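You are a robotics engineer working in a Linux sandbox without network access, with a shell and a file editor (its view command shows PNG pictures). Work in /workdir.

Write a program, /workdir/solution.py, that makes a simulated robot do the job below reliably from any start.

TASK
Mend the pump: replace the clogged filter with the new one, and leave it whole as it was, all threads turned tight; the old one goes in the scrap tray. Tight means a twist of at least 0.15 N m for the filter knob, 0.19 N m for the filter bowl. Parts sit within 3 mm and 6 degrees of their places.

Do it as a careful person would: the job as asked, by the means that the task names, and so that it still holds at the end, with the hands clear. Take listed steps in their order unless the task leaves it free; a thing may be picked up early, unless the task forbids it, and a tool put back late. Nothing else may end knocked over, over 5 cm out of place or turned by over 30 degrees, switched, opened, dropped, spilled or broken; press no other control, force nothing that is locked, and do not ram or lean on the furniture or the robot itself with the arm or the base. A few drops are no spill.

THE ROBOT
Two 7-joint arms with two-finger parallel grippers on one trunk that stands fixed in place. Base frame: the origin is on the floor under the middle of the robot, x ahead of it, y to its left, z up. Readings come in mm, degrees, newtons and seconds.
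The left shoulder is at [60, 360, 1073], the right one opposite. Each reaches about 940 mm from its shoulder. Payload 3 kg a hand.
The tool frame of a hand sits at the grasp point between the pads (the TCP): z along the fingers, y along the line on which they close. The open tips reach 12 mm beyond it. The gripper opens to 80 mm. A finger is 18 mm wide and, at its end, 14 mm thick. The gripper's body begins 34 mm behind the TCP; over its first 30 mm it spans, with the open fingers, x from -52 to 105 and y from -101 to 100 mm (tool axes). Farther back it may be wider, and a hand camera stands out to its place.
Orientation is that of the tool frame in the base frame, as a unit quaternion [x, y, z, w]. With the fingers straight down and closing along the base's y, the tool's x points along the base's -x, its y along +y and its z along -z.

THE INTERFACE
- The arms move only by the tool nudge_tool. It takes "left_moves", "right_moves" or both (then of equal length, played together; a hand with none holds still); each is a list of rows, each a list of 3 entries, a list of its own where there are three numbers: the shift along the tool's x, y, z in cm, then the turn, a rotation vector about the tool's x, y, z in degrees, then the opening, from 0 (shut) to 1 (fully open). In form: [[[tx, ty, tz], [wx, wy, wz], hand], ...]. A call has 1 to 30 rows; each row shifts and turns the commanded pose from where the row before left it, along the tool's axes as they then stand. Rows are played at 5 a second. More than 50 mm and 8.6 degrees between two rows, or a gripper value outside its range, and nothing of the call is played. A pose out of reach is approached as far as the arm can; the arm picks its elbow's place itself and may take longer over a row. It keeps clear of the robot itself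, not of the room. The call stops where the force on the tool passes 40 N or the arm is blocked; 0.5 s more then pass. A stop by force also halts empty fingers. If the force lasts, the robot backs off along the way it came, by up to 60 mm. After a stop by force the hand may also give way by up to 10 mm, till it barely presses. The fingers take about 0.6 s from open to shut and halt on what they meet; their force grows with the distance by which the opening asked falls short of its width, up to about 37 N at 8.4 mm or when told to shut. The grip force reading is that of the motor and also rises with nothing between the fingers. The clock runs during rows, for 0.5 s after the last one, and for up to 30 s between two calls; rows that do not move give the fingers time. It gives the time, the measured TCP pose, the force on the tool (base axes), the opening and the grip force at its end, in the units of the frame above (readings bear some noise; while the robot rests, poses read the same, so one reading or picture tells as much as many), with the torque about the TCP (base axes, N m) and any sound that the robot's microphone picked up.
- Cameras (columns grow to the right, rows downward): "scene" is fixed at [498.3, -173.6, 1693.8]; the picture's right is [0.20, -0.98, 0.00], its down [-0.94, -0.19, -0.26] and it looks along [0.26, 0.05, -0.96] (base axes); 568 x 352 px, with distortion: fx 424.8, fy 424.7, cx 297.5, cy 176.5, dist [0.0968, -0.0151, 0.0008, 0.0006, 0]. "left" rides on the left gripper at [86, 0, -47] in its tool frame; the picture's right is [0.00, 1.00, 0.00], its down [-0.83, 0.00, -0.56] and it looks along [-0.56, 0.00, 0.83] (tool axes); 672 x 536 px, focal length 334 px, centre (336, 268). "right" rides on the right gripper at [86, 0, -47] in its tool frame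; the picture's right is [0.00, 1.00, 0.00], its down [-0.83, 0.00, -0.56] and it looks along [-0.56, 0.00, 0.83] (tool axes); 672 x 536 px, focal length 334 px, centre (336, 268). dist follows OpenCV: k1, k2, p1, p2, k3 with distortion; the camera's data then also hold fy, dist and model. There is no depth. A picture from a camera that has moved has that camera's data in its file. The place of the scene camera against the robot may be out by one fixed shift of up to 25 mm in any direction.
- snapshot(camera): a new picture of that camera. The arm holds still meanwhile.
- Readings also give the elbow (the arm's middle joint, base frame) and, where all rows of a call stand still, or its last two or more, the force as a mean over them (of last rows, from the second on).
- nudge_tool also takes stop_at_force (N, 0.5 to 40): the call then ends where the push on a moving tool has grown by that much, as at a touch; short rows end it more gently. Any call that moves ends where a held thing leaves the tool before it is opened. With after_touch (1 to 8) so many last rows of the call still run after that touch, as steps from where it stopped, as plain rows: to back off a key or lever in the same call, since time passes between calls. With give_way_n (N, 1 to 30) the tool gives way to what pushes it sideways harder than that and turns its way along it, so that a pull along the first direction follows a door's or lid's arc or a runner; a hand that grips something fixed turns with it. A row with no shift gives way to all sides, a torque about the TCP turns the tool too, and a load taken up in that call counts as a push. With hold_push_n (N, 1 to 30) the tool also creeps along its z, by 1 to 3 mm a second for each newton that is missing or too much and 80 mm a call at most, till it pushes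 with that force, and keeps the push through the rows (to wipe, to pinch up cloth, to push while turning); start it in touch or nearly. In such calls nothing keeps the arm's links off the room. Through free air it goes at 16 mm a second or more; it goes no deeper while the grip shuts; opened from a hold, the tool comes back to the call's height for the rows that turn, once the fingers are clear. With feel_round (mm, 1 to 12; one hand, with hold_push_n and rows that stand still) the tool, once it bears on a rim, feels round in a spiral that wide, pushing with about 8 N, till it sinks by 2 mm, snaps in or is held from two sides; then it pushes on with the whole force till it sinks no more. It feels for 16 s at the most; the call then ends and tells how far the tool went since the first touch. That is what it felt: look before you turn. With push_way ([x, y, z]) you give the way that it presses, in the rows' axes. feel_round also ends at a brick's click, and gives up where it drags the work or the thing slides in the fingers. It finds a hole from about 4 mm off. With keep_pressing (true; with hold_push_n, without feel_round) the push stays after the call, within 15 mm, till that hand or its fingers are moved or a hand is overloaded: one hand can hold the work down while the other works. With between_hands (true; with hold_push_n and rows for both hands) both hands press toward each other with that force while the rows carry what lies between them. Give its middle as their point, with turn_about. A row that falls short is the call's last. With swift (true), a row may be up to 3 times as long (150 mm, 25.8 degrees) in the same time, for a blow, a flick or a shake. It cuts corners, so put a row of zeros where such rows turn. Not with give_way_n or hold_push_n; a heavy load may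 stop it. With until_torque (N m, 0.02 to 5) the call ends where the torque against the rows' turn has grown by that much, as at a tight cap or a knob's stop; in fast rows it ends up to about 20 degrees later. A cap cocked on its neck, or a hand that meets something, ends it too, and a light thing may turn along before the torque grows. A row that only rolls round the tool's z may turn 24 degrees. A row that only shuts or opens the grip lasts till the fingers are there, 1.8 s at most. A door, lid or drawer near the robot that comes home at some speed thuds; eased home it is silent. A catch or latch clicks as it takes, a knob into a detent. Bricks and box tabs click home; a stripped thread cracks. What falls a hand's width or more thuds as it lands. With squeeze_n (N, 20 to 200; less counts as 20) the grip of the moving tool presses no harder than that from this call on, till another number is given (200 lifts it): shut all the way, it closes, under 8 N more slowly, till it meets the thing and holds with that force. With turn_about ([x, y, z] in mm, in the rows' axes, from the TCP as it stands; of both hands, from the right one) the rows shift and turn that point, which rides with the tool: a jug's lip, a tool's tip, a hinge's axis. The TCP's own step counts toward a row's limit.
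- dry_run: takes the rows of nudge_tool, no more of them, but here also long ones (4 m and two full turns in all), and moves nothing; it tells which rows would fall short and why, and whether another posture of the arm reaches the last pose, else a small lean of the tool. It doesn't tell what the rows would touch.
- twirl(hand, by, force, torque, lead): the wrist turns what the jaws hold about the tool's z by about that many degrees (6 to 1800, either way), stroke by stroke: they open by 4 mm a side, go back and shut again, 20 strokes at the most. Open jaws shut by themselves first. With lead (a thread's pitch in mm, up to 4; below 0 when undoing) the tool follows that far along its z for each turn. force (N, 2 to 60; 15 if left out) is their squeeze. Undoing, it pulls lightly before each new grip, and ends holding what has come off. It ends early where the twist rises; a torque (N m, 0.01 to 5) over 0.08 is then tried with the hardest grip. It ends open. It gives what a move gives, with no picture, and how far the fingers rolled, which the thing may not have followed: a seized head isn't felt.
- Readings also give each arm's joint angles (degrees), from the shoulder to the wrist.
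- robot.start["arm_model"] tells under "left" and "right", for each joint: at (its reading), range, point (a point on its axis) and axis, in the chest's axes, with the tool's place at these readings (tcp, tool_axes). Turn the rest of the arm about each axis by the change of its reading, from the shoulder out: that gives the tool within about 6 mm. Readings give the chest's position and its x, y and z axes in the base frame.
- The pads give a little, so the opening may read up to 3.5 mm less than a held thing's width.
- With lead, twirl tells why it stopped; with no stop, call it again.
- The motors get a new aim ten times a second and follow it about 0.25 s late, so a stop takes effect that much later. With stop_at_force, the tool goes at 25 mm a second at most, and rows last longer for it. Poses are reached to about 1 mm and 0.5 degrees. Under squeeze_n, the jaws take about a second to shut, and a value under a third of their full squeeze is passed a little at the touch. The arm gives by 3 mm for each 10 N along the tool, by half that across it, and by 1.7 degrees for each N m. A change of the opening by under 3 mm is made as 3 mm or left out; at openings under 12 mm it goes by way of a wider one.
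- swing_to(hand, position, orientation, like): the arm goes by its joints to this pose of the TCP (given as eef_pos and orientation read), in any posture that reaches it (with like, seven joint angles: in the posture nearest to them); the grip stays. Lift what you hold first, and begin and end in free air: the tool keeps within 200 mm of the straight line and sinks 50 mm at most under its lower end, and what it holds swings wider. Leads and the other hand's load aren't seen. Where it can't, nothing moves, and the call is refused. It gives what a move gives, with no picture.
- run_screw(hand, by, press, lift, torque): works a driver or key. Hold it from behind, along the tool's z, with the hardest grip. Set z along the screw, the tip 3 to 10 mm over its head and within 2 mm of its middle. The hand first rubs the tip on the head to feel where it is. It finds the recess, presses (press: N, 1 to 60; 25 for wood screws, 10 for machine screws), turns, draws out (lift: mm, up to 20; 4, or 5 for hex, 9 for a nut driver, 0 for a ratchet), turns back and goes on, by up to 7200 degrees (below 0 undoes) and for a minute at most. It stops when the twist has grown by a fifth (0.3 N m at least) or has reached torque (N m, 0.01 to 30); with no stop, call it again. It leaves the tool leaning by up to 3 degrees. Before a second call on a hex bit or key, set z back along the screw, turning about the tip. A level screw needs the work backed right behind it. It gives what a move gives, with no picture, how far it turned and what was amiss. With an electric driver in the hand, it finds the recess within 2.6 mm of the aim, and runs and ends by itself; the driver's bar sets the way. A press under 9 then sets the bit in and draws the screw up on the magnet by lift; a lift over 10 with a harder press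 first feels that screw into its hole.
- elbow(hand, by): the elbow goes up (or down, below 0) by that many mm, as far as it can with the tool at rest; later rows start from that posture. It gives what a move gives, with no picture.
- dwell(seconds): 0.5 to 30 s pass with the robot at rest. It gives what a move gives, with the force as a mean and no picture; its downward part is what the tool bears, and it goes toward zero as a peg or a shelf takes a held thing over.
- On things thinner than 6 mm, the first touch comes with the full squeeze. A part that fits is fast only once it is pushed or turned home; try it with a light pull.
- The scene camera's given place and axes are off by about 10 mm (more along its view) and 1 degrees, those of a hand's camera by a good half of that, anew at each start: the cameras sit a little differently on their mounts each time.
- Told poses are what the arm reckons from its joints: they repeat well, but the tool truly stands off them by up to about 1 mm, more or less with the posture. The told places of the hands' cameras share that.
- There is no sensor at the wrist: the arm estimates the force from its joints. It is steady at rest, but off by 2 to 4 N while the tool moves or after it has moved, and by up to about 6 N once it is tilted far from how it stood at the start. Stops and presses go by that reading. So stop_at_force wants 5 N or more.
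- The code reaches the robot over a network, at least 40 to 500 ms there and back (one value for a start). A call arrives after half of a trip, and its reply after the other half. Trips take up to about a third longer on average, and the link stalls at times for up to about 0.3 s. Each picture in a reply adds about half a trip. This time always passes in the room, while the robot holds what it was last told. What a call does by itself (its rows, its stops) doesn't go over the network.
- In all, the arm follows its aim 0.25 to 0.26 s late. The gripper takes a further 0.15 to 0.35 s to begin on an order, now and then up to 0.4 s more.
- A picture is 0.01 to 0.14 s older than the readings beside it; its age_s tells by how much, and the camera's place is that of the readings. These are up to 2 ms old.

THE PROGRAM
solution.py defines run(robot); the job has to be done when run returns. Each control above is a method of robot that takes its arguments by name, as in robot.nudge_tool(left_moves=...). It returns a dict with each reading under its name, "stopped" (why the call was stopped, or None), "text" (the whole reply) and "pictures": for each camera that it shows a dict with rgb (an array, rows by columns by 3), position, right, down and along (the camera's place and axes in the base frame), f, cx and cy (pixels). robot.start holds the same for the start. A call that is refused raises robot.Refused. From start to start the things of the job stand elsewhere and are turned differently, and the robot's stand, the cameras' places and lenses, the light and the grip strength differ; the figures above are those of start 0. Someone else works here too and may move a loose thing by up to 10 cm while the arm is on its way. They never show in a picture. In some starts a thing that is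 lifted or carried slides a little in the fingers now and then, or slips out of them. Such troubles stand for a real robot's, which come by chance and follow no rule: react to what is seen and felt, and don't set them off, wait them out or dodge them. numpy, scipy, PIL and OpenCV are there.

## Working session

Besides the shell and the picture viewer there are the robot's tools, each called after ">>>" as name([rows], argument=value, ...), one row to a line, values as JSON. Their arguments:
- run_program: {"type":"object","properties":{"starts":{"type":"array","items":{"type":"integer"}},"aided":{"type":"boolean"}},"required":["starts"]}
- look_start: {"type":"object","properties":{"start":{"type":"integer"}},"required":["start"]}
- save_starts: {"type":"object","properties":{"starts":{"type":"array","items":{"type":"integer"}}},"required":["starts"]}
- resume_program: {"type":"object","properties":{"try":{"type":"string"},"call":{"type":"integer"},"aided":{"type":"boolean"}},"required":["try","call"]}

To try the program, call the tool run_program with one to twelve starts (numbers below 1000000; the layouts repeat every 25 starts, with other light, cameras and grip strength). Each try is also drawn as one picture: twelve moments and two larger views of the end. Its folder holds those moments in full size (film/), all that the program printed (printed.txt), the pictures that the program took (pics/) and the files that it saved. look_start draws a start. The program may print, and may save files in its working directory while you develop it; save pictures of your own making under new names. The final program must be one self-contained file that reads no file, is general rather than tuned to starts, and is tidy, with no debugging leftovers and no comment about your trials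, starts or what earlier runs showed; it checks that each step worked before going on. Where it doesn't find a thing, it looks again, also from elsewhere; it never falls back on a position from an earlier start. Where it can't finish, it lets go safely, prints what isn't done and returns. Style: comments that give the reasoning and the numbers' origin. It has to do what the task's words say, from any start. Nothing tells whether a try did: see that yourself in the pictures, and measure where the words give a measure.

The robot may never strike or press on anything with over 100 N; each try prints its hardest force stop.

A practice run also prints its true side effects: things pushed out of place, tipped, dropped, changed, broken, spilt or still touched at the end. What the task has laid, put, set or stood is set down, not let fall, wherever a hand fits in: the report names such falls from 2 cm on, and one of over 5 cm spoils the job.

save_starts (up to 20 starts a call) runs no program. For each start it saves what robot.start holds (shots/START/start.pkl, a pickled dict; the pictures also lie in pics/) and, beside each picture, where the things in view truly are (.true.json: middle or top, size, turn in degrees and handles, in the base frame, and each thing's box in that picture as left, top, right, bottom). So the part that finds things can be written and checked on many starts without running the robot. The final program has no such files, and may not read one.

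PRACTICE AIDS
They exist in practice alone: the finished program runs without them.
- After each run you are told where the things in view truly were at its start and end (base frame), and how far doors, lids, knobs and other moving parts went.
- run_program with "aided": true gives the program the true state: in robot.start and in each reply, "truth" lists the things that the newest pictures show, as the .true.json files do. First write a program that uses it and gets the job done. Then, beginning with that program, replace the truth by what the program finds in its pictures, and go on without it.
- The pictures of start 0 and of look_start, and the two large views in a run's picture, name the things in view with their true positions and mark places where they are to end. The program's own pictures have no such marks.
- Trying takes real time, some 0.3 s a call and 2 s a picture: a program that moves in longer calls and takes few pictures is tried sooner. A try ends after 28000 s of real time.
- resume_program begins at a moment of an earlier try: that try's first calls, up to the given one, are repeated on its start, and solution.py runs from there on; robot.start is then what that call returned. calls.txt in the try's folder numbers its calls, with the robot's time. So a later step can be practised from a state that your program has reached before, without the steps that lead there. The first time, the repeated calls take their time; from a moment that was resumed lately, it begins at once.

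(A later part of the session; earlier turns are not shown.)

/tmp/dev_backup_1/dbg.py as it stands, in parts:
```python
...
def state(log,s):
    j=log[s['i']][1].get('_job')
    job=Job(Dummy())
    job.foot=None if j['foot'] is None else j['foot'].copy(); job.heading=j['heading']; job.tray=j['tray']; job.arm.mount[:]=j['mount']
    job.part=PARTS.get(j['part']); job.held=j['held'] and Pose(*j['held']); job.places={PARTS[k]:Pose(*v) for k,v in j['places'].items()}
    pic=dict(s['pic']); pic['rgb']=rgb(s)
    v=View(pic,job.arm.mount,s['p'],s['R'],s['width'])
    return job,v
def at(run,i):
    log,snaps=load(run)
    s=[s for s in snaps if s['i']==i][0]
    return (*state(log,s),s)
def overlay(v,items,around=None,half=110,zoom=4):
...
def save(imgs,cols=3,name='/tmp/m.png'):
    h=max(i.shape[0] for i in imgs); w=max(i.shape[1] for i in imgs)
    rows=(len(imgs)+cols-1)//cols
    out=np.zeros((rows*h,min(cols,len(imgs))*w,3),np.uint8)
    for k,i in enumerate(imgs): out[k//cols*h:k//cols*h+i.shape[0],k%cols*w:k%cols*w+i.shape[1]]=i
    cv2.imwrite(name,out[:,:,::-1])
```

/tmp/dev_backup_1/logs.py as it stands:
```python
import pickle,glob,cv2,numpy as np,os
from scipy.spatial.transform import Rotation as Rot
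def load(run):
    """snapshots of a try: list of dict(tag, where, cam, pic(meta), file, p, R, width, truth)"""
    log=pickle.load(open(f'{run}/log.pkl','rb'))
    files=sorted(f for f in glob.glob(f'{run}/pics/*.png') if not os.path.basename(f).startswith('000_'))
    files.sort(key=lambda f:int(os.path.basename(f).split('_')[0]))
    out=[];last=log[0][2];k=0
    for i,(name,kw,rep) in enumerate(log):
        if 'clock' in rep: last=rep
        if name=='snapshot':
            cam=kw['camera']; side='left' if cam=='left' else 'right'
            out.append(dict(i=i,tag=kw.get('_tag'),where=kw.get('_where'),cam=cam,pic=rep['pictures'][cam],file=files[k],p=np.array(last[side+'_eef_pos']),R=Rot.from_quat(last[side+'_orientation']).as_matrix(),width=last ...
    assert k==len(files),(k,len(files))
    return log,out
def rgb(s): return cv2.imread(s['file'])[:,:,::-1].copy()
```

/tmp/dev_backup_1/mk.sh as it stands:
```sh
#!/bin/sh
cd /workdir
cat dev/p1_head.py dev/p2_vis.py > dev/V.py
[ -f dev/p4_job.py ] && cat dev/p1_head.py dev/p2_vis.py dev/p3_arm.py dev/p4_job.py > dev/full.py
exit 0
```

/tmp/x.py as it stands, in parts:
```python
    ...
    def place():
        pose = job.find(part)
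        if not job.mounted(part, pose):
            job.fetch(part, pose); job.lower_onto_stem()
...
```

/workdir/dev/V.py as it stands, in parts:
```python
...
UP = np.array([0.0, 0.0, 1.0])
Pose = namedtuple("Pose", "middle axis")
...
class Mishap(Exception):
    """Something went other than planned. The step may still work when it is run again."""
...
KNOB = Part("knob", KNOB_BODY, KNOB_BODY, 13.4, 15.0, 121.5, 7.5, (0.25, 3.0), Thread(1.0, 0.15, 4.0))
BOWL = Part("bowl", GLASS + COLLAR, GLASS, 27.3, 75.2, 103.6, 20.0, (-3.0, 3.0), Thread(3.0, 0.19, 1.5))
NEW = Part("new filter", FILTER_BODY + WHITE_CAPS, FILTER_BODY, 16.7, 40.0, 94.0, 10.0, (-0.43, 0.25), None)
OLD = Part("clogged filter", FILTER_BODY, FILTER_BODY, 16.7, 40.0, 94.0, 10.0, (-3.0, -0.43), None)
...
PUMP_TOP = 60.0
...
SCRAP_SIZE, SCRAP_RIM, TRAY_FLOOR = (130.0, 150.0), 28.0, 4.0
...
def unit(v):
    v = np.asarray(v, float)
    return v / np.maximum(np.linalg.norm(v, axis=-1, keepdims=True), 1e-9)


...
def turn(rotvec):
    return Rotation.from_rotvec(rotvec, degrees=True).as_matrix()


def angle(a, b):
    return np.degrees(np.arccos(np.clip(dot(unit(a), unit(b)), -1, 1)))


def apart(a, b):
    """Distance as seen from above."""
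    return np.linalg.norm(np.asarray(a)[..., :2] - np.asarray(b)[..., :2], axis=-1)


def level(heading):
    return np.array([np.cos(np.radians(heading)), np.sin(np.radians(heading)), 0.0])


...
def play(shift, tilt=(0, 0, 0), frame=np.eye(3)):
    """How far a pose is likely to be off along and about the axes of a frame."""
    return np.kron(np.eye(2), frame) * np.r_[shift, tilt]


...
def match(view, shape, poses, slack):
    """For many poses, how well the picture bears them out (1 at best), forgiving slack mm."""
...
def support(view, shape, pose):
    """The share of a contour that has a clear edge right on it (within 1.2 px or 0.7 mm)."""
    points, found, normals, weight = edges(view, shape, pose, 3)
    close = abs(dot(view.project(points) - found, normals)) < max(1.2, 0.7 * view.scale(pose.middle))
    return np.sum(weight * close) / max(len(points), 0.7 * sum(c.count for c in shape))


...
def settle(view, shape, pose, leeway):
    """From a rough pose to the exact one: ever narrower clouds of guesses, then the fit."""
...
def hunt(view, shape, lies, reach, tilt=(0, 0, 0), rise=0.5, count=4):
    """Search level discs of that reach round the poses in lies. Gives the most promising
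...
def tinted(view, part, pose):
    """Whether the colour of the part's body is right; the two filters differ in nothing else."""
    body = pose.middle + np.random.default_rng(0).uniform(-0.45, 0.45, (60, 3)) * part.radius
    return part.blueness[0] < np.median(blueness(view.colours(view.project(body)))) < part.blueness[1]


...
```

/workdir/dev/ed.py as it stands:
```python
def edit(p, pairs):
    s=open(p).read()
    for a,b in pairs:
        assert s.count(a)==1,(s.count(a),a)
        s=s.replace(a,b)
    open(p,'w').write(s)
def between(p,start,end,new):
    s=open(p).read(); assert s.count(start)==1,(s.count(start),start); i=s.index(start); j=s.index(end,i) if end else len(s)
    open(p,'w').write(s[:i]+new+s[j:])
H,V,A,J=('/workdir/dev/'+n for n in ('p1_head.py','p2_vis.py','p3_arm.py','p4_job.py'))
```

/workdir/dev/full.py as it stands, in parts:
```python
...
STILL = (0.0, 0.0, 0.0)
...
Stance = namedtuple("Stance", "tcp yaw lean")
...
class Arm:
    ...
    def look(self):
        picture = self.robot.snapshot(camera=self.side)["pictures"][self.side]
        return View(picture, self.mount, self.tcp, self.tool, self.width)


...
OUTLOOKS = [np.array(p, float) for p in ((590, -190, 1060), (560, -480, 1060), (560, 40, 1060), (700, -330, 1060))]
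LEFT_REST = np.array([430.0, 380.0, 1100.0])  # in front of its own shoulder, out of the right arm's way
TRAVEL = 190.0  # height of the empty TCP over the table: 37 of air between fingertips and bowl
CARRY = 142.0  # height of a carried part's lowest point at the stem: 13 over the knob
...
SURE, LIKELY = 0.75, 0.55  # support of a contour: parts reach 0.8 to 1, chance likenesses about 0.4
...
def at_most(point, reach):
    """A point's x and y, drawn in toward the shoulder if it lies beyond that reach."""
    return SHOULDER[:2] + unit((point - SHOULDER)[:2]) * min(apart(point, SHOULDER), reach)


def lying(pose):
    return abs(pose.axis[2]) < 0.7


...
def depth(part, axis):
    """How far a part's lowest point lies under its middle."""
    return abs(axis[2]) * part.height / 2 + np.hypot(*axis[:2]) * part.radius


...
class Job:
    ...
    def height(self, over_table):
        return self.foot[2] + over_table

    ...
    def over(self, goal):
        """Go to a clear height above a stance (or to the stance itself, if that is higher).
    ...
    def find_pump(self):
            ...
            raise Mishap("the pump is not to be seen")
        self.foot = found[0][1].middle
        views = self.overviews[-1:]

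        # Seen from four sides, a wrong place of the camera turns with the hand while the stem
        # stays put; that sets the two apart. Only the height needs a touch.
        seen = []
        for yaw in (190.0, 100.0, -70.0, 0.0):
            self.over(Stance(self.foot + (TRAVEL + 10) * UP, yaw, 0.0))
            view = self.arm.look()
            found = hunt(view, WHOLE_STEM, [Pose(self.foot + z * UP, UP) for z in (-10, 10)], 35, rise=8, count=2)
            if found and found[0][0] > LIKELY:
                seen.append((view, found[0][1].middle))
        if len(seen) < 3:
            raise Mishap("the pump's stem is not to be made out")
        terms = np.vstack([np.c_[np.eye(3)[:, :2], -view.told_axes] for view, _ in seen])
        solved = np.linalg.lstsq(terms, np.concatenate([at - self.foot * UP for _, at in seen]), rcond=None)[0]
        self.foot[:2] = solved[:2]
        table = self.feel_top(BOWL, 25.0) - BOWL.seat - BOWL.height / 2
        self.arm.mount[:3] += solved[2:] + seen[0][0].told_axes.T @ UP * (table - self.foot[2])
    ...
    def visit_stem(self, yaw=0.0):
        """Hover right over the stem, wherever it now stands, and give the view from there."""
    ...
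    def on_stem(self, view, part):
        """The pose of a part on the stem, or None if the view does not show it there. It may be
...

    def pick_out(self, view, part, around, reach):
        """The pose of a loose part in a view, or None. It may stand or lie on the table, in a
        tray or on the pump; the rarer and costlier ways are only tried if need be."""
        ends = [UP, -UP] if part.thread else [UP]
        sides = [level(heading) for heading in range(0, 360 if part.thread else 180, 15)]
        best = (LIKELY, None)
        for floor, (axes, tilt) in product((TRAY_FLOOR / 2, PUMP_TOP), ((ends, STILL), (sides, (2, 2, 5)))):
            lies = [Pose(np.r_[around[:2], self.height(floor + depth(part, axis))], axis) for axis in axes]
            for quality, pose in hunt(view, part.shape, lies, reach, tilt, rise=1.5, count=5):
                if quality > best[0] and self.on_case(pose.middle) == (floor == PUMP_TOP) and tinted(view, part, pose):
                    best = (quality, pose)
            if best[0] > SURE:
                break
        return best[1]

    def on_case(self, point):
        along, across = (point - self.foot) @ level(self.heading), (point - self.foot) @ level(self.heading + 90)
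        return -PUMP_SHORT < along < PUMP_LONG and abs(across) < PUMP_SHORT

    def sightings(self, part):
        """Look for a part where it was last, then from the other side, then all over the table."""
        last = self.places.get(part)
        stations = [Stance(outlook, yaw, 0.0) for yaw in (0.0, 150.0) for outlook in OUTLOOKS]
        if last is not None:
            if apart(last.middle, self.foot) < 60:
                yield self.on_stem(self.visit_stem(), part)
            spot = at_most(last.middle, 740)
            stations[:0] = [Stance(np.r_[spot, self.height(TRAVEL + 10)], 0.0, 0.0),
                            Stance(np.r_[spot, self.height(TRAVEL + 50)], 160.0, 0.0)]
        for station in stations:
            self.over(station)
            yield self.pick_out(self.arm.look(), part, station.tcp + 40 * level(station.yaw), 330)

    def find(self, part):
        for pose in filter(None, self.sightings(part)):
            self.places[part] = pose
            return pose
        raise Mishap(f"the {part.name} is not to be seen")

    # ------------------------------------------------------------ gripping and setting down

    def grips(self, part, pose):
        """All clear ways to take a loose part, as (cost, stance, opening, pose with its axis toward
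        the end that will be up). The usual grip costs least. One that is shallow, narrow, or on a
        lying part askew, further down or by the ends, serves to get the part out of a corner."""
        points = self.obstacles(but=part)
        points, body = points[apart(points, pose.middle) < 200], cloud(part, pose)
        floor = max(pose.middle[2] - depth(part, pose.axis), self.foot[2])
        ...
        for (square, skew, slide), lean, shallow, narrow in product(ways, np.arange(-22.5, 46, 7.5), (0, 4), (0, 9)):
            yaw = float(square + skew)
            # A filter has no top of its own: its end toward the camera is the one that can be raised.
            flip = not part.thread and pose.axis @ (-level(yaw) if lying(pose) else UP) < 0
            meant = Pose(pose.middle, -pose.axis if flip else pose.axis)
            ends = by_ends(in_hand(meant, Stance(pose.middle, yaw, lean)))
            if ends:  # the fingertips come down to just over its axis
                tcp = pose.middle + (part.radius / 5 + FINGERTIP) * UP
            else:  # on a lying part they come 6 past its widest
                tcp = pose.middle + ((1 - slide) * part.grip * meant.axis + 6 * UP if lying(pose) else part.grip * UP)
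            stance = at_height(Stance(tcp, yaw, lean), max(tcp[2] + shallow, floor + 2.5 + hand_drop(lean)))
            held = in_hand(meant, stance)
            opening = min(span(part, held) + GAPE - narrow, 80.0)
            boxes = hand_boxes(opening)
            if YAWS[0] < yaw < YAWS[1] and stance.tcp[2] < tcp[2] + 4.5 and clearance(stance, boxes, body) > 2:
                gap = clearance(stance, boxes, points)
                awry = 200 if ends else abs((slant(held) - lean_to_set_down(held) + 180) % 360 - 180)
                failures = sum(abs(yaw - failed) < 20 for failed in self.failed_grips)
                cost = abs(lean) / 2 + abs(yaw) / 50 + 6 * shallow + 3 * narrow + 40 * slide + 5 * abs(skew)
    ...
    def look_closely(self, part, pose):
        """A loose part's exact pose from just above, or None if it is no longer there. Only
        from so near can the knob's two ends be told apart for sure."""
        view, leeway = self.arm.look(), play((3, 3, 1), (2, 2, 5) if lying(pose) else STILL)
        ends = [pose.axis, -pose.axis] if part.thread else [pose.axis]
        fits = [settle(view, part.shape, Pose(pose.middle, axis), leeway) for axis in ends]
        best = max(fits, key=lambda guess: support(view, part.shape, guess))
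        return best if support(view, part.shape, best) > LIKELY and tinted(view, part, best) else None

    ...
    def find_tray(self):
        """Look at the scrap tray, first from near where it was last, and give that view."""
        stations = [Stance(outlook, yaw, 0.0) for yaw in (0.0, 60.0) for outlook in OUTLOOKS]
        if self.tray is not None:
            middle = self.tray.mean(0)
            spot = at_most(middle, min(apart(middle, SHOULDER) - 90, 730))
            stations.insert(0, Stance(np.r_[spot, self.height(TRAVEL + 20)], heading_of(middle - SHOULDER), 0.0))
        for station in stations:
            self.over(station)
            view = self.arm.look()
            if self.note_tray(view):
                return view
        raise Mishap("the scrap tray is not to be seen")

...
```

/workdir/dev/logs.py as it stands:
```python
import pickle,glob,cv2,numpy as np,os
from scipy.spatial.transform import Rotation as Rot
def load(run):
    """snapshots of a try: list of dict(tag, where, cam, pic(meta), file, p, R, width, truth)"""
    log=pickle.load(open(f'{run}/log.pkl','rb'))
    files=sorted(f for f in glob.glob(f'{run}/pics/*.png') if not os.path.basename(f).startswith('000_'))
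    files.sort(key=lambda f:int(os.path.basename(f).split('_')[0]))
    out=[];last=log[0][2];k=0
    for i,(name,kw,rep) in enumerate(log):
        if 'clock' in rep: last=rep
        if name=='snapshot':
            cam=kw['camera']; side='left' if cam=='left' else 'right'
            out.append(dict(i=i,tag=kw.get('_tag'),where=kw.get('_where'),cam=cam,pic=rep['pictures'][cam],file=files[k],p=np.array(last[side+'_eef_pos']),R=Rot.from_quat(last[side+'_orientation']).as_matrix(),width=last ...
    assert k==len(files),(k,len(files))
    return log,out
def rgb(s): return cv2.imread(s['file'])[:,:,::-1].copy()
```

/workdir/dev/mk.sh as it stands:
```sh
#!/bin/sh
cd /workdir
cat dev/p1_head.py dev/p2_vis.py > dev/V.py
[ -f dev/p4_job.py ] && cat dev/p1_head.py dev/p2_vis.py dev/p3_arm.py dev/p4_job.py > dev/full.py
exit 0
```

View /workdir/runs/043_start22/film.png

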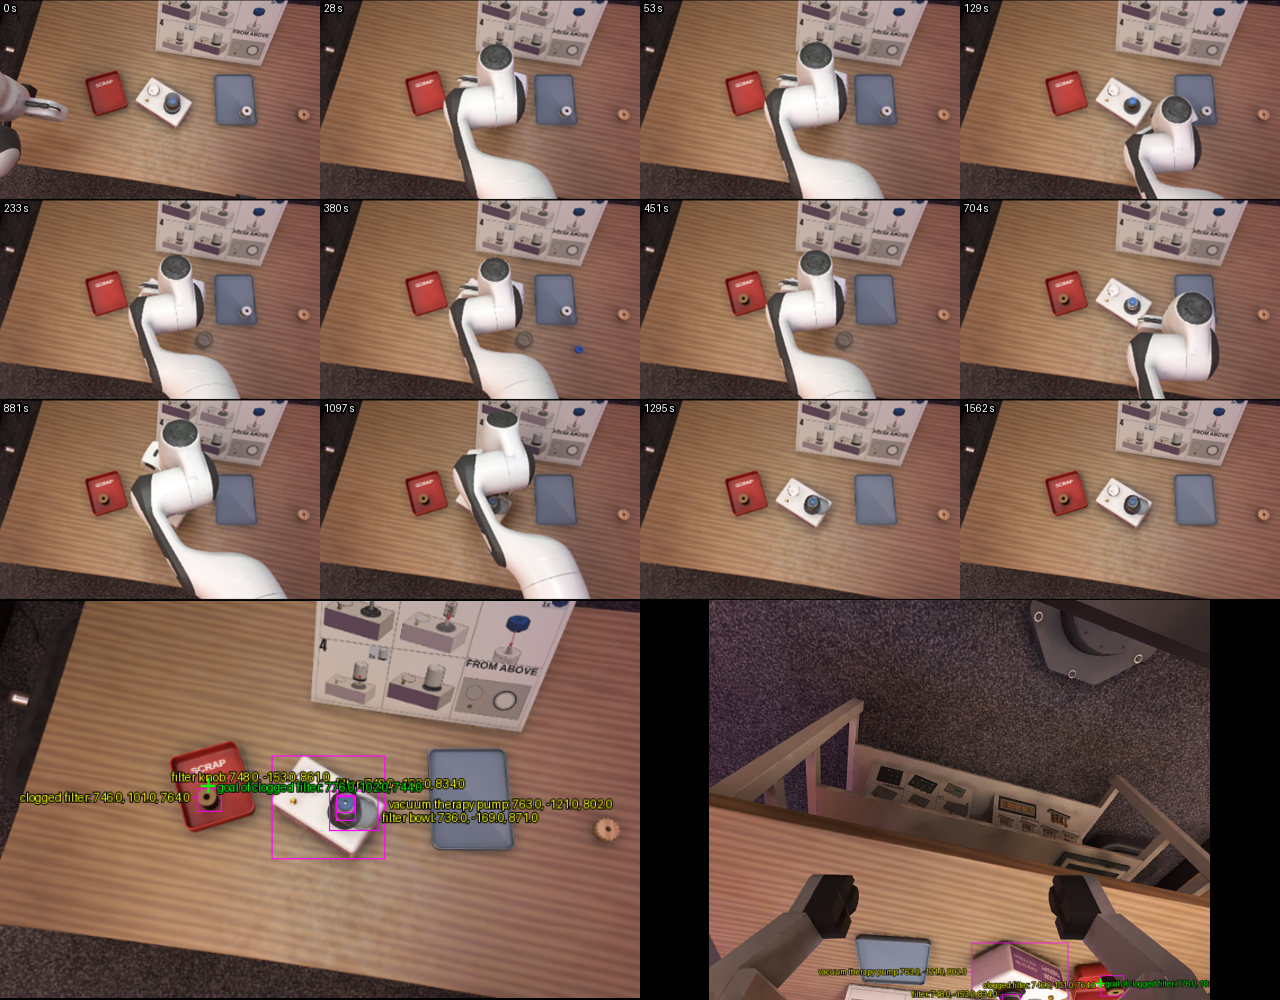

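```bash
cd /workdir; cat dev/dbg.py; cat > /tmp/t.py <<'EOF'
from dbg import *
import time
R='/workdir/runs/043_start22'
for i in (30,32,34,36,41,46,48,55,64):
    job,view,snap=at(R,i)
    part=BOWL
    t=time.time()
    axes=[UP]+[turn(tilt*level(h))@UP for tilt in (15,30,45) for h in range(0,360,30)]
    lies=[Pose(job.foot+(part.seat+z)*UP,a) for z in range(8,48,8) for a in axes]
    f=hunt(view,part.shape,lies,35,(6,6,0),rise=3,count=5)
    print(i,round(time.time()-t,1),[(round(q,2),(p.middle-job.foot).round().tolist(),round(angle(p.axis,UP))) for q,p in f[:3]])
    p=job.pick_out(view,part,view.tcp,330)
    if p: print('    loose',round(support(view,part.shape,p),2),(p.middle-job.foot).round(),p.axis.round(1))
EOF
dev/py /tmp/t.py
```

```text
"""rebuild a View + Job state from a logged snapshot"""
import sys; sys.path.insert(0,'/workdir/dev')
import numpy as np, cv2
import full as F
from full import *
from logs import load, rgb
np.set_printoptions(precision=2,suppress=True,linewidth=200)
PARTS={p.name:p for p in (KNOB,BOWL,NEW,OLD)}
class Dummy:
    start={}
def state(log,s):
    j=log[s['i']][1].get('_job')
    job=Job(Dummy())
    job.foot=None if j['foot'] is None else j['foot'].copy(); job.heading=j['heading']; job.tray=j['tray']; job.arm.mount[:]=j['mount']
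    job.part=PARTS.get(j['part']); job.held=j['held'] and Pose(*j['held']); job.places={PARTS[k]:Pose(*v) for k,v in j['places'].items()}
    pic=dict(s['pic']); pic['rgb']=rgb(s)
    v=View(pic,job.arm.mount,s['p'],s['R'],s['width'])
    return job,v
def at(run,i):
    log,snaps=load(run)
    s=[s for s in snaps if s['i']==i][0]
    return (*state(log,s),s)
def overlay(v,items,around=None,half=110,zoom=4):
    img=np.clip(v.rgb,0,255).astype(np.uint8)
    c=v.project(around if around is not None else items[0][1].middle)
    x0,y0=int(c[0])-half,int(c[1])-half
    pad=cv2.copyMakeBorder(img,1000,1000,1000,1000,cv2.BORDER_CONSTANT)
    crop=cv2.resize(pad[y0+1000:y0+1000+2*half,x0+1000:x0+1000+2*half],None,fx=zoom,fy=zoom,interpolation=cv2.INTER_CUBIC)
    cols=[(255,0,0),(0,255,0),(255,255,0),(0,255,255),(255,0,255)]
    for k,(shape,pose) in enumerate(items):
        pts,px,n,shown,keys=drawn(v,shape,pose)
        for p in px[shown]:
            cv2.circle(crop,(int((p[0]-x0+0.5)*zoom),int((p[1]-y0+0.5)*zoom)),2,cols[k%5],-1)
    return crop
def save(imgs,cols=3,name='/tmp/m.png'):
    h=max(i.shape[0] for i in imgs); w=max(i.shape[1] for i in imgs)
    rows=(len(imgs)+cols-1)//cols
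    out=np.zeros((rows*h,min(cols,len(imgs))*w,3),np.uint8)
    for k,i in enumerate(imgs): out[k//cols*h:k//cols*h+i.shape[0],k%cols*w:k%cols*w+i.shape[1]]=i
    cv2.imwrite(name,out[:,:,::-1])
30 2.2 [(np.float64(0.69), [2.0, -2.0, 106.0], 41), (np.float64(0.51), [-7.0, 8.0, 141.0], 37), (np.float64(0.49), [-19.0, 17.0, 131.0], 43)]
32 1.9 [(np.float64(0.67), [4.0, -2.0, 105.0], 40), (np.float64(0.57), [-22.0, 13.0, 133.0], 42), (np.float64(0.53), [-23.0, 18.0, 138.0], 44)]
34 1.9 [(np.float64(0.65), [0.0, -2.0, 109.0], 28), (np.float64(0.6), [14.0, -11.0, 117.0], 20), (np.float64(0.47), [35.0, 9.0, 142.0], 49)]
36 1.6 [(np.float64(0.72), [-6.0, -1.0, 110.0], 45), (np.float64(0.44), [-7.0, -4.0, 107.0], 40), (np.float64(0.35), [-28.0, -12.0, 139.0], 31)]
    loose 0.59 [10.  1. 86.] [ 1.   0.1 -0. ]
41 1.8 [(np.float64(0.79), [-10.0, -17.0, 130.0], 38), (np.float64(0.65), [-5.0, -13.0, 135.0], 38), (np.float64(0.58), [-30.0, -24.0, 118.0], 32)]
46 1.9 [(np.float64(0.73), [1.0, -2.0, 108.0], 36), (np.float64(0.54), [-7.0, -9.0, 122.0], 34), (np.float64(0.53), [-17.0, 14.0, 129.0], 39)]
48 1.8 [(np.float64(0.61), [3.0, -2.0, 111.0], 30), (np.float64(0.56), [19.0, -10.0, 123.0], 23), (np.float64(0.3), [-5.0, -1.0, 105.0], 31)]
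    loose 0.57 [-282.   52.   30.] [-0.3 -1.  -0. ]
55 1.6 [(np.float64(0.58), [-21.0, 3.0, 108.0], 5), (np.float64(0.4), [-14.0, -16.0, 126.0], 50), (np.float64(0.37), [5.0, -15.0, 119.0], 46)]
64 1.7 [(np.float64(0.64), [-16.0, -14.0, 128.0], 36), (np.float64(0.62), [11.0, -0.0, 110.0], 14), (np.float64(0.54), [-28.0, -15.0, 118.0], 32)]
```

```bash
cd /workdir; cat > /tmp/t.py <<'EOF'
from dbg import *
R='/workdir/runs/043_start22'
ims=[]
for i in (30,32,34,36,41,46):
    job,view,snap=at(R,i)
    m=np.array([-10.5,-16.5,130.5]); ax=turn(37.5*np.cross(UP,unit(m*[1,1,0])))@UP
    pose=settle(view,BOWL.shape,Pose(job.foot+m,ax),play((1,1,1),(2,2,0)))
    print(i,support(view,BOWL.shape,pose),[round(support(view,(c,),pose),2) for c in BOWL.shape],pose.middle-job.foot,pose.axis, match(view,BOWL.shape,pose,3.4))
    ims.append(overlay(view,[(BOWL.shape,pose)],half=125,zoom=2))
save(ims)
EOF
dev/py /tmp/t.py
```

```text
30 0.583459453655063 [np.float64(0.65), np.float64(0.67), np.float64(0.6), np.float64(0.77), np.float64(0.28)] [-10.35 -16.67 131.  ] [-0.33 -0.51  0.8 ] [0.6]
32 0.6154003740272329 [np.float64(0.85), np.float64(0.76), np.float64(0.64), np.float64(0.64), np.float64(0.2)] [-10.   -17.45 131.5 ] [-0.33 -0.51  0.8 ] [0.6]
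34 0.5205932146392679 [np.float64(0.85), np.float64(0.4), np.float64(0.53), np.float64(0.88), np.float64(0.14)] [-10.29 -17.03 131.05] [-0.33 -0.51  0.8 ] [0.53]
36 0.794342614598274 [np.float64(0.95), np.float64(0.83), np.float64(0.92), np.float64(0.81), np.float64(0.4)] [-10.75 -17.29 131.32] [-0.32 -0.5   0.81] [0.61]
41 0.7976211597695074 [np.float64(0.93), np.float64(0.33), np.float64(0.89), np.float64(0.9), np.float64(0.0)] [ -9.91 -16.83 130.4 ] [-0.34 -0.5   0.79] [0.78]
46 0.6085354322255039 [np.float64(0.82), np.float64(0.61), np.float64(0.66), np.float64(0.61), np.float64(0.36)] [ -9.92 -16.96 131.39] [-0.33 -0.5   0.8 ] [0.69]
```

View /tmp/m.png

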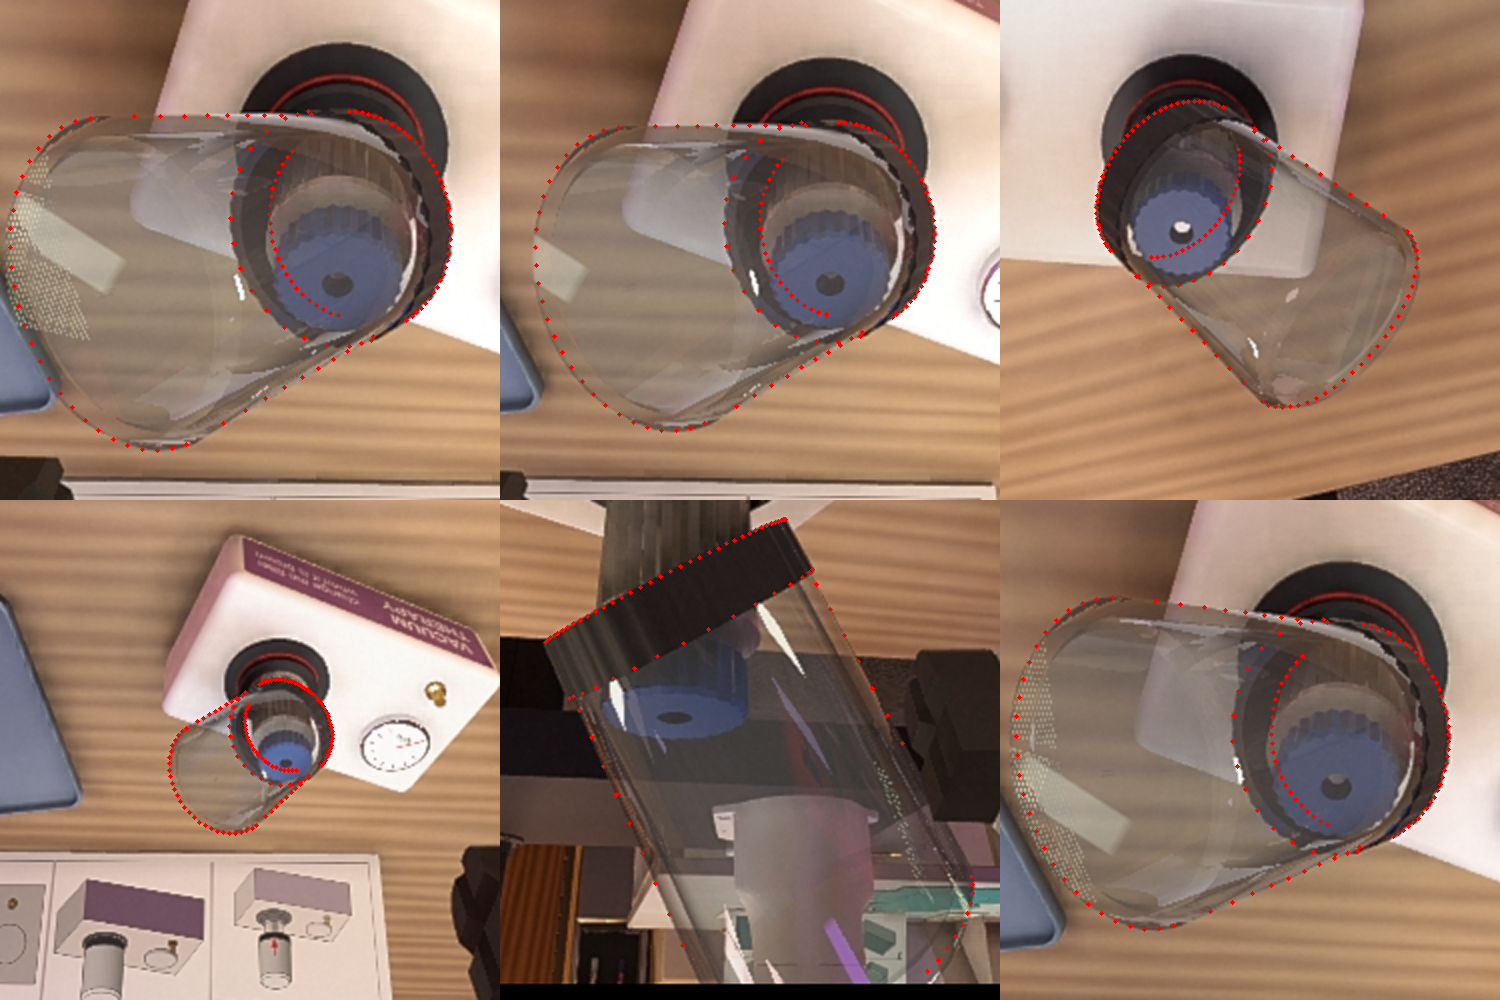

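```bash
cd /workdir; cat dev/logs.py; cat > /tmp/t.py <<'EOF'
from dbg import *
import glob
N={'filter knob':KNOB,'filter bowl':BOWL,'filter':NEW,'clogged filter':OLD}
res={}
for R in sorted(glob.glob('/workdir/runs/02[13]_*')+glob.glob('/workdir/runs/040_*')):
    log,snaps=load(R)
    for s in snaps:
        tag=log[s['i']][1].get('_tag','')
        if not (tag.startswith('sightings') or tag.startswith('look_closely')): continue
        try: job,view=state(log,s)
        except Exception as e: continue
        for t in log[s['i']][2].get('truth',[]):
            if t['name'] in N and t['tilt']<5:
                part=N[t['name']]; m=np.array(t['centre'],float)
                if apart(m,job.foot)>30 and apart(m,view.tcp)<(150 if tag[0]=='s' else 30):
                    pose=settle(view,part.shape,Pose(m,UP),play((2,2,1)))
                    res.setdefault((part.name,tag[:9]),[]).append(round(support(view,part.shape,pose),2))
for k,v in sorted(res.items()): print(k,len(v),[float(x) for x in sorted(v)[:12]],np.median(v))
EOF
dev/py /tmp/t.py
```

```text
import pickle,glob,cv2,numpy as np,os
from scipy.spatial.transform import Rotation as Rot
def load(run):
    """snapshots of a try: list of dict(tag, where, cam, pic(meta), file, p, R, width, truth)"""
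    log=pickle.load(open(f'{run}/log.pkl','rb'))
    files=sorted(f for f in glob.glob(f'{run}/pics/*.png') if not os.path.basename(f).startswith('000_'))
    files.sort(key=lambda f:int(os.path.basename(f).split('_')[0]))
    out=[];last=log[0][2];k=0
    for i,(name,kw,rep) in enumerate(log):
        if 'clock' in rep: last=rep
        if name=='snapshot':
            cam=kw['camera']; side='left' if cam=='left' else 'right'
            out.append(dict(i=i,tag=kw.get('_tag'),where=kw.get('_where'),cam=cam,pic=rep['pictures'][cam],file=files[k],p=np.array(last[side+'_eef_pos']),R=Rot.from_quat(last[side+'_orientation']).as_matrix(),width=last[side+'_width'],truth={t['name']:t for t in rep.get('truth') or []},run=run)); k+=1
    assert k==len(files),(k,len(files))
    return log,out
def rgb(s): return cv2.imread(s['file'])[:,:,::-1].copy()
('bowl', 'look_clos') 11 [0.75, 0.77, 0.77, 0.79, 0.79, 0.79, 0.81, 0.82, 0.83, 0.84, 0.91] 0.79
('bowl', 'sightings') 5 [0.14, 0.78, 0.85, 0.87, 0.89] 0.85
('clogged filter', 'look_clos') 1 [0.9] 0.9
('clogged filter', 'sightings') 1 [0.74] 0.74
('knob', 'look_clos') 12 [1.0, 1.0, 1.0, 1.0, 1.0, 1.0, 1.0, 1.0, 1.0, 1.0, 1.0, 1.0] 1.0
('knob', 'sightings') 6 [0.19, 0.93, 0.99, 1.0, 1.0, 1.0] 0.995
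('new filter', 'look_clos') 12 [0.8, 0.81, 0.85, 0.85, 0.86, 0.86, 0.87, 0.87, 0.87, 0.89, 0.9, 0.91] 0.865
('new filter', 'sightings') 4 [0.88, 0.93, 0.94, 0.95] 0.935
```

```bash
cd /workdir; cat > /tmp/e.py <<'EOF'
from ed import *
between(J,"    def pick_out(self, view, part, around, reach):","    def on_case",'''    def pick_out(self, view, part, around, reach):
        """The pose of a loose part in a view, or None. It may stand or lie on the table, in a
        tray or on the pump, or hang askew with its mouth round the stem; the rarer and costlier
        ways are only tried if need be."""
        ends = [UP, -UP] if part.thread else [UP]
        sides = [level(heading) for heading in range(0, 360 if part.thread else 180, 15)]
        askew = [turn(tilt * level(heading)) @ UP for tilt in (12, 24, 36) for heading in range(0, 360, 20)]
        hanging = [Pose(self.foot + z * UP + part.height / 2 * axis, axis) for z in range(95, 130, 6) for axis in askew]

        def resting(floor, axes):
            return [Pose(np.r_[around[:2], self.height(floor + depth(part, axis))], axis) for axis in axes]

        best = (LIKELY, None)
        for lies, within, tilt, on_pump in ((resting(TRAY_FLOOR / 2, ends), reach, STILL, False),
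                                            (resting(TRAY_FLOOR / 2, sides), reach, (2, 2, 5), False),
                                            (resting(PUMP_TOP, ends), reach, (4, 4, 0), True),
                                            (resting(PUMP_TOP, sides), reach, (2, 2, 5), True),
                                            (hanging, 0, (5, 5, 0), True)):
            for quality, pose in hunt(view, part.shape, lies, within, tilt, rise=1.5, count=5):
                if quality > best[0] and self.on_case(pose.middle) == on_pump and tinted(view, part, pose):
                    best = (quality, pose)
            if best[0] > SURE:
                break
        return best[1]

''')
between(J,"    def sightings(self, part):","    # ------------------------------------------------------------ gripping",'''    def search(self, part):
        """Look for a part where it was last, then from the other side, then all over the table.
        A faint likeness only counts once a second view shows it in the same place."""
        last, faint = self.places.get(part), []
        stations = [Stance(outlook, yaw, 0.0) for yaw in (0.0, 150.0) for outlook in OUTLOOKS]
        if last is not None:
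            if apart(last.middle, self.foot) < 60 and (pose := self.on_stem(self.visit_stem(), part)):
                return pose
            spot = at_most(last.middle, 740)
            stations[:0] = [Stance(np.r_[spot, self.height(TRAVEL)], 0.0, 0.0),
                            Stance(np.r_[spot, self.height(TRAVEL + 40)], 160.0, 0.0)]
        for station in stations:
            self.over(station)
            view = self.arm.look()
            if pose := self.pick_out(view, part, station.tcp + 40 * level(station.yaw), 330):
                if support(view, part.shape, pose) > SURE or any(np.linalg.norm(pose.middle - at) < 8 for at in faint):
                    return pose
                faint.append(pose.middle)
        raise Mishap(f"the {part.name} is not to be seen")

    def find(self, part):
        self.places[part] = self.search(part)
        return self.places[part]

''')
edit(J,[
('TRAVEL = 190.0  # height of the empty TCP over the table: 37 of air between fingertips and bowl','TRAVEL = 200.0  # height of the empty TCP over the table: 10 clear of a bowl that hangs askew on the knob'),
('Stance(self.foot + (TRAVEL + 10) * UP, yaw, 0.0)','Stance(self.foot + TRAVEL * UP, yaw, 0.0)'),
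('self.height(TRAVEL + 20)','self.height(TRAVEL + 10)'),
('''        view, leeway = self.arm.look(), play((3, 3, 1), (2, 2, 5) if lying(pose) else STILL)
''','''        view = self.arm.look()
        leeway = play((3, 3, 1), (2, 2, 5) if lying(pose) or self.on_case(pose.middle) else STILL)
'''),
('''            else:  # on a lying part they come 6 past its widest
                tcp = pose.middle + ((1 - slide) * part.grip * meant.axis + 6 * UP if lying(pose) else part.grip * UP)
''','''            elif lying(pose):  # they come 6 past its widest
                tcp = pose.middle + (1 - slide) * part.grip * meant.axis + 6 * UP
            else:
                tcp = pose.middle + part.grip * np.sign(pose.axis[2]) * pose.axis
                skew = angle(pose.axis, level(yaw + 90)) - 90
'''),
])
EOF
dev/py /tmp/e.py; dev/mk.sh; cat > /tmp/t.py <<'EOF'
from dbg import *
import time
R='/workdir/runs/043_start22'
for i in (30,32,34,36,41,46,48,55,64,69,71,78,80,82,84):
    job,view,snap=at(R,i)
    part=BOWL
    t=time.time()
    p=job.pick_out(view,part,view.tcp,330)
    print(i,round(time.time()-t,1),p and (round(support(view,part.shape,p),2),(p.middle-job.foot).round(),p.axis.round(2)))
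    if p and i==32:
        for g in sorted(job.grips(part,p),key=lambda g:g[0])[:4]: print('    ',round(g[0]),g[1],g[2])
EOF
dev/py /tmp/t.py
```

```text
30 7.0 (np.float64(0.58), array([-10., -17., 131.]), array([-0.33, -0.51,  0.79]))
32 7.0 (np.float64(0.63), array([-14.,  -1., 130.]), array([-0.53,  0.01,  0.85]))
     1 Stance(tcp=array([ 723.04, -153.95,  887.29]), yaw=0.0, lean=np.float64(0.0)) 72.6
     5 Stance(tcp=array([ 723.04, -153.95,  887.29]), yaw=0.0, lean=np.float64(-7.5)) 72.6
     5 Stance(tcp=array([ 723.04, -153.95,  887.29]), yaw=0.0, lean=np.float64(7.5)) 72.6
     9 Stance(tcp=array([ 723.04, -153.95,  887.29]), yaw=180.0, lean=np.float64(7.5)) 72.6
34 7.3 (np.float64(0.64), array([ 25., -15., 142.]), array([ 0.39, -0.26,  0.88]))
36 7.8 (np.float64(0.78), array([-12., -17., 132.]), array([-0.33, -0.49,  0.81]))
41 6.6 (np.float64(0.72), array([-12., -17., 128.]), array([-0.4 , -0.51,  0.76]))
46 7.4 (np.float64(0.62), array([-10., -17., 131.]), array([-0.33, -0.5 ,  0.8 ]))
48 7.4 (np.float64(0.59), array([-10., -17., 132.]), array([-0.34, -0.5 ,  0.8 ]))
55 6.5 (np.float64(0.69), array([ -7., -17., 129.]), array([-0.35, -0.51,  0.78]))
64 6.3 (np.float64(0.72), array([-21., -13., 123.]), array([-0.4 , -0.5 ,  0.77]))
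69 6.8 (np.float64(0.62), array([-15.,   5., 128.]), array([-0.4 ,  0.14,  0.91]))
71 7.2 (np.float64(0.62), array([-271.,   48.,   29.]), array([0.14, 0.99, 0.02]))
78 6.5 (np.float64(0.65), array([-13., -16., 131.]), array([-0.35, -0.49,  0.8 ]))
80 5.9 None
82 7.8 (np.float64(0.77), array([-12., -16., 132.]), array([-0.35, -0.48,  0.81]))
84 8.3 (np.float64(0.71), array([-14., -18., 132.]), array([-0.35, -0.49,  0.8 ]))
```

```bash
cd /workdir; (cat dev/x_drop2.py; echo 'PLAN=[(8,180),(14,90),(25,135),(45,120),(75,100),(80,170),(30,20),(10,300)]') > /tmp/x.py; python3 dev/res.py 023_start22 239 /tmp/x.py
```

```text
built from go<line_up<lower_onto_stem<put_on
```

>>> resume_program(try="023_start22", call=239, aided=true)

```text
start 22: the program ran to its end; ended at 1953 s after 437 calls; force stops 0; side effects: none; picture: runs/044_start22/film.png
truly, at the start (base frame, mm): vacuum therapy pump middle [764.0, -120.0, 802.0], turned -115.0 degrees; filter middle [776.0, -421.0, 764.0], turned -82.0 degrees; filter knob middle [749.0, -153.0, 861.0], turned -115.0 degrees; filter bowl middle [749.0, -153.0, 844.0], turned -115.0 degrees; clogged filter middle [749.0, -153.0, 834.0], turned -115.0 degrees; scrap top [776.0, 102.0, 744.0], turned -64.0 degrees; scrap tray middle [776.0, 102.0, 754.0], turned -64.0 degrees
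truly, at the end (base frame, mm): vacuum therapy pump middle [762.0, -121.0, 802.0], turned -115.0 degrees; filter middle [748.0, -154.0, 834.0], turned -80.0 degrees; filter knob middle [747.0, -154.0, 861.0], turned 146.0 degrees; filter bowl middle [636.0, -373.0, 783.0], turned 140.0 degrees; clogged filter middle [746.0, 101.0, 764.0], turned -112.0 degrees; scrap top [776.0, 102.0, 744.0], turned -64.0 degrees; spares tray middle [826.0, -383.0, 746.0], turned -82.0 degrees; leaflet middle [1077.0, -264.0, 873.0], turned -91.0 degrees
drop 8/180: (([0.0, 1.0, 109.0], 0), ([763.0, -120.0], -115.0))
   after 1s: (([0.0, 1.0, 109.0], 0), ([763.0, -120.0], -115.0))
drop 14/90: (([-167.0, -12.0, 27.0], 90), ([763.0, -120.0], -115.0))
   after 131s: (([0.0, 1.0, 109.0], 0), ([763.0, -121.0], -115.0))
drop 25/135: (([-193.0, 37.0, 27.0], 90), ([763.0, -121.0], -115.0))
   after 89s: (([-1.0, -0.0, 109.0], 0), ([763.0, -121.0], -115.0))
drop 45/120: (([-254.0, 127.0, 27.0], 90), ([763.0, -121.0], -115.0))
   after 108s: (([-0.0, 0.0, 109.0], 0), ([763.0, -121.0], -115.0))
drop 75/100: (([-161.0, 57.0, 36.0], 180), ([763.0, -121.0], -115.0))
   after 102s: (([-0.0, 0.0, 109.0], 0), ([762.0, -121.0], -115.0))
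drop 80/170: (([-112.0, -219.0, 42.0], 135), ([762.0, -121.0], -115.0))
Trying to place: the bowl is not to be seen.
Trying to place: the bowl is not to be seen.
Trying to place: the bowl is not to be seen.
Trying to place: the bowl is not to be seen.
Trying to place: the bowl is not to be seen.
Trying to place: the bowl is not to be seen.
FAILED
```

```bash
cd /workdir; python3 dev/trace.py runs/044_start22 285 330 | cut -c1-220; cat > /tmp/t.py <<'EOF'
from dbg import *
R='/workdir/runs/044_start22'
log,snaps=load(R)
ims=[]
ss=[s for s in snaps if 'filter bowl' in s['truth'] and s['truth']['filter bowl']['tilt']>120 and s['truth']['filter bowl']['tilt']<150 and s['cam']=='right' and log[s['i']][1].get('_job')]
for s in ss[:6]:
    job,view=state(log,s); t=s['truth']['filter bowl']; print(s['i'],t)
    ims.append(overlay(view,[],around=np.array(t['centre'],float),half=80,zoom=3))
save(ims)
EOF
dev/py /tmp/t.py
```

```text
285 nudge go<rise<body t=1266 p=[ 747.3 -153.8  941.4] y=-0 l=1 w=72.8
286 snaps _where<body foot=None P[762,-121,802]y-115 N[748,-154,834] K[747,-154,861] B[747,-154,850] O[746,101,764]
287 nudge go<over<visit_stem<straddle<unscrew<body t=1266 p=[ 747.3 -154.   940.4] y=-0 l=0 w=72.8
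288 snaps visit_stem<straddle<unscrew<body foot=[ 747.4 -154.2  740.7] P[762,-121,802]y-115 N[748,-154,834] K[747,-154,861] B[747,-154,850] O[746,101,764]
289 nudge go<straddle<unscrew<body t=1268 p=[ 747.3 -154.5  907.3] y=-0 l=0 w=72.8
290 nudge feel<take<straddle<unscrew<body t=1271 p=[ 747.5 -153.9  870.4] y=-0 l=0 w=72.8
291 nudge go<take<straddle<unscrew<body t=1272 p=[ 747.5 -154.   870.4] y=-0 l=0 w=72.8
292 nudge jaws<take<straddle<unscrew<body t=1273 p=[ 747.5 -154.   870.1] y=0 l=0 w=54.8
293 nudge feel<draw_off<unscrew<body t=1277 p=[ 747.7 -154.2  874.6] y=0 l=0 w=54.8
294 nudge feel<draw_off<unscrew<body t=1278 p=[ 747.8 -153.7  882. ] y=0 l=0 w=54.8
295 nudge go<rise<draw_off<unscrew<body t=1280 p=[ 747.2 -154.   940.4] y=0 l=0 w=54.8
296 nudge go<over<body t=1282 p=[ 705.5 -221.7  885.9] y=-0 l=0 w=54.8
297 nudge jaws<body t=1283 p=[ 705.6 -221.5  886.1] y=-0 l=0 w=80.0
298 nudge jaws<let_go<body t=1284 p=[ 705.6 -221.5  886.1] y=-0 l=0 w=80.0
299 dwell body t=1287 p=[ 705.6 -221.5  886. ] y=-0 l=0 w=80.0
300 nudge go<rise<body t=1288 p=[ 705.5 -221.9  940.2] y=-0 l=0 w=80.0
301 snaps _where<body foot=None P[762,-121,802]y-115 N[748,-154,834] K[747,-154,861] B[636,-373,783]t135 O[746,101,764]
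302 nudge go<over<search<find<place<body t=1289 p=[ 706.1 -221.7  941.4] y=-0 l=0 w=80.0
303 snaps search<find<place<body foot=[ 747.6 -154.1  740.7] P[762,-121,802]y-115 N[748,-154,834] K[747,-154,861] B[636,-373,783]t135 O[746,101,764]
304 nudge go<over<search<find<place<body t=1301 p=[ 706.  -221.6  981.8] y=160 l=0 w=80.0
305 snaps search<find<place<body foot=[ 747.6 -154.1  740.7] P[762,-121,802]y-115 N[748,-154,834] K[747,-154,861] B[636,-373,783]t135 O[746,101,764]
306 nudge go<over<search<find<place<body t=1312 p=[ 590.4 -189.9 1059.5] y=-0 l=0 w=80.0
307 snaps search<find<place<body foot=[ 747.6 -154.1  740.7] P[762,-121,802]y-115 N[748,-154,834] K[747,-154,861] B[636,-373,783]t135 O[746,101,764]
308 nudge go<over<search<find<place<body t=1322 p=[ 560.  -479.4 1061.2] y=0 l=0 w=80.0
309 snaps search<find<place<body foot=[ 747.6 -154.1  740.7] P[762,-121,802]y-115 N[748,-154,834] K[747,-154,861] B[636,-373,783]t135 O[746,101,764]
310 nudge go<over<search<find<place<body t=1333 p=[ 563.1   38.9 1059. ] y=-0 l=0 w=80.0
311 nudge go<over<search<find<place<body t=1334 p=[ 559.4   40.5 1059.6] y=0 l=0 w=80.0
312 snaps search<find<place<body foot=[ 747.6 -154.1  740.7] P[762,-121,802]y-115 N[748,-154,834] K[747,-154,861] B[636,-373,783]t135 O[746,101,764]
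313 nudge go<over<search<find<place<body t=1344 p=[ 700.6 -330.  1061.6] y=0 l=0 w=80.0
314 snaps search<find<place<body foot=[ 747.6 -154.1  740.7] P[762,-121,802]y-115 N[748,-154,834] K[747,-154,861] B[636,-373,783]t135 O[746,101,764]
315 nudge go<over<search<find<place<body t=1355 p=[ 590.6 -188.9 1059.7] y=150 l=0 w=80.0
316 snaps search<find<place<body foot=[ 747.6 -154.1  740.7] P[762,-121,802]y-115 N[748,-154,834] B[636,-373,783]t135 O[746,101,764]
317 nudge go<over<search<find<place<body t=1364 p=[ 558.3 -480.2 1059.6] y=150 l=0 w=80.0
318 snaps search<find<place<body foot=[ 747.6 -154.1  740.7] P[762,-121,802]y-115 N[748,-154,834] B[636,-373,783]t135 O[746,101,764]
319 nudge go<over<search<find<place<body t=1374 p=[ 560.9   40.3 1059.2] y=150 l=1 w=80.0
320 snaps search<find<place<body foot=[ 747.6 -154.1  740.7] P[762,-121,802]y-115 N[748,-154,834] B[636,-373,783]t135 O[746,101,764]
321 nudge go<over<search<find<place<body t=1384 p=[ 700.5 -330.  1058.3] y=150 l=1 w=80.0
322 snaps search<find<place<body foot=[ 747.6 -154.1  740.7] P[762,-121,802]y-115 N[748,-154,834] K[747,-154,861] B[636,-373,783]t135 O[746,101,764]
323 dwell recover<body t=1394 p=[ 700.4 -329.9 1057.9] y=150 l=0 w=80.0
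324 nudge jaws<let_go<recover<body t=1395 p=[ 700.5 -330.  1057.9] y=150 l=0 w=80.0
325 nudge go<over<search<find<place<body t=1399 p=[ 705.9 -221.3  940.7] y=0 l=0 w=80.0
326 snaps search<find<place<body foot=[ 747.6 -154.1  740.7] P[762,-121,802]y-115 N[748,-154,834] K[747,-154,861] B[636,-373,783]t135 O[746,101,764]
327 nudge go<over<search<find<place<body t=1410 p=[ 705.9 -222.5  980.9] y=160 l=0 w=80.0
328 snaps search<find<place<body foot=[ 747.6 -154.1  740.7] P[762,-121,802]y-115 N[748,-154,834] K[747,-154,861] B[636,-373,783]t135 O[746,101,764]
329 nudge go<over<search<find<place<body t=1421 p=[ 590.3 -188.8 1060.9] y=-0 l=0 w=80.0
330 snaps search<find<place<body foot=[ 747.6 -154.1  740.7] P[762,-121,802]y-115 N[748,-154,834] K[747,-154,861] B[636,-373,783]t135 O[746,101,764]
303 {'name': 'filter bowl', 'centre': [636.0, -373.0, 783.0], 'size': [55.0, 55.0, 75.0], 'yaw': 140.0, 'tilt': 135, 'foot_top_z': [732.0, 835.0]}
305 {'name': 'filter bowl', 'centre': [636.0, -373.0, 783.0], 'size': [55.0, 55.0, 75.0], 'yaw': 140.0, 'tilt': 135, 'foot_top_z': [732.0, 835.0]}
307 {'name': 'filter bowl', 'centre': [636.0, -373.0, 783.0], 'size': [55.0, 55.0, 75.0], 'yaw': 140.0, 'tilt': 135, 'foot_top_z': [732.0, 835.0]}
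309 {'name': 'filter bowl', 'centre': [636.0, -373.0, 783.0], 'size': [55.0, 55.0, 75.0], 'yaw': 140.0, 'tilt': 135, 'foot_top_z': [732.0, 835.0]}
312 {'name': 'filter bowl', 'centre': [636.0, -373.0, 783.0], 'size': [55.0, 55.0, 75.0], 'yaw': 140.0, 'tilt': 135, 'foot_top_z': [732.0, 835.0]}
314 {'name': 'filter bowl', 'centre': [636.0, -373.0, 783.0], 'size': [55.0, 55.0, 75.0], 'yaw': 140.0, 'tilt': 135, 'foot_top_z': [732.0, 835.0]}
```

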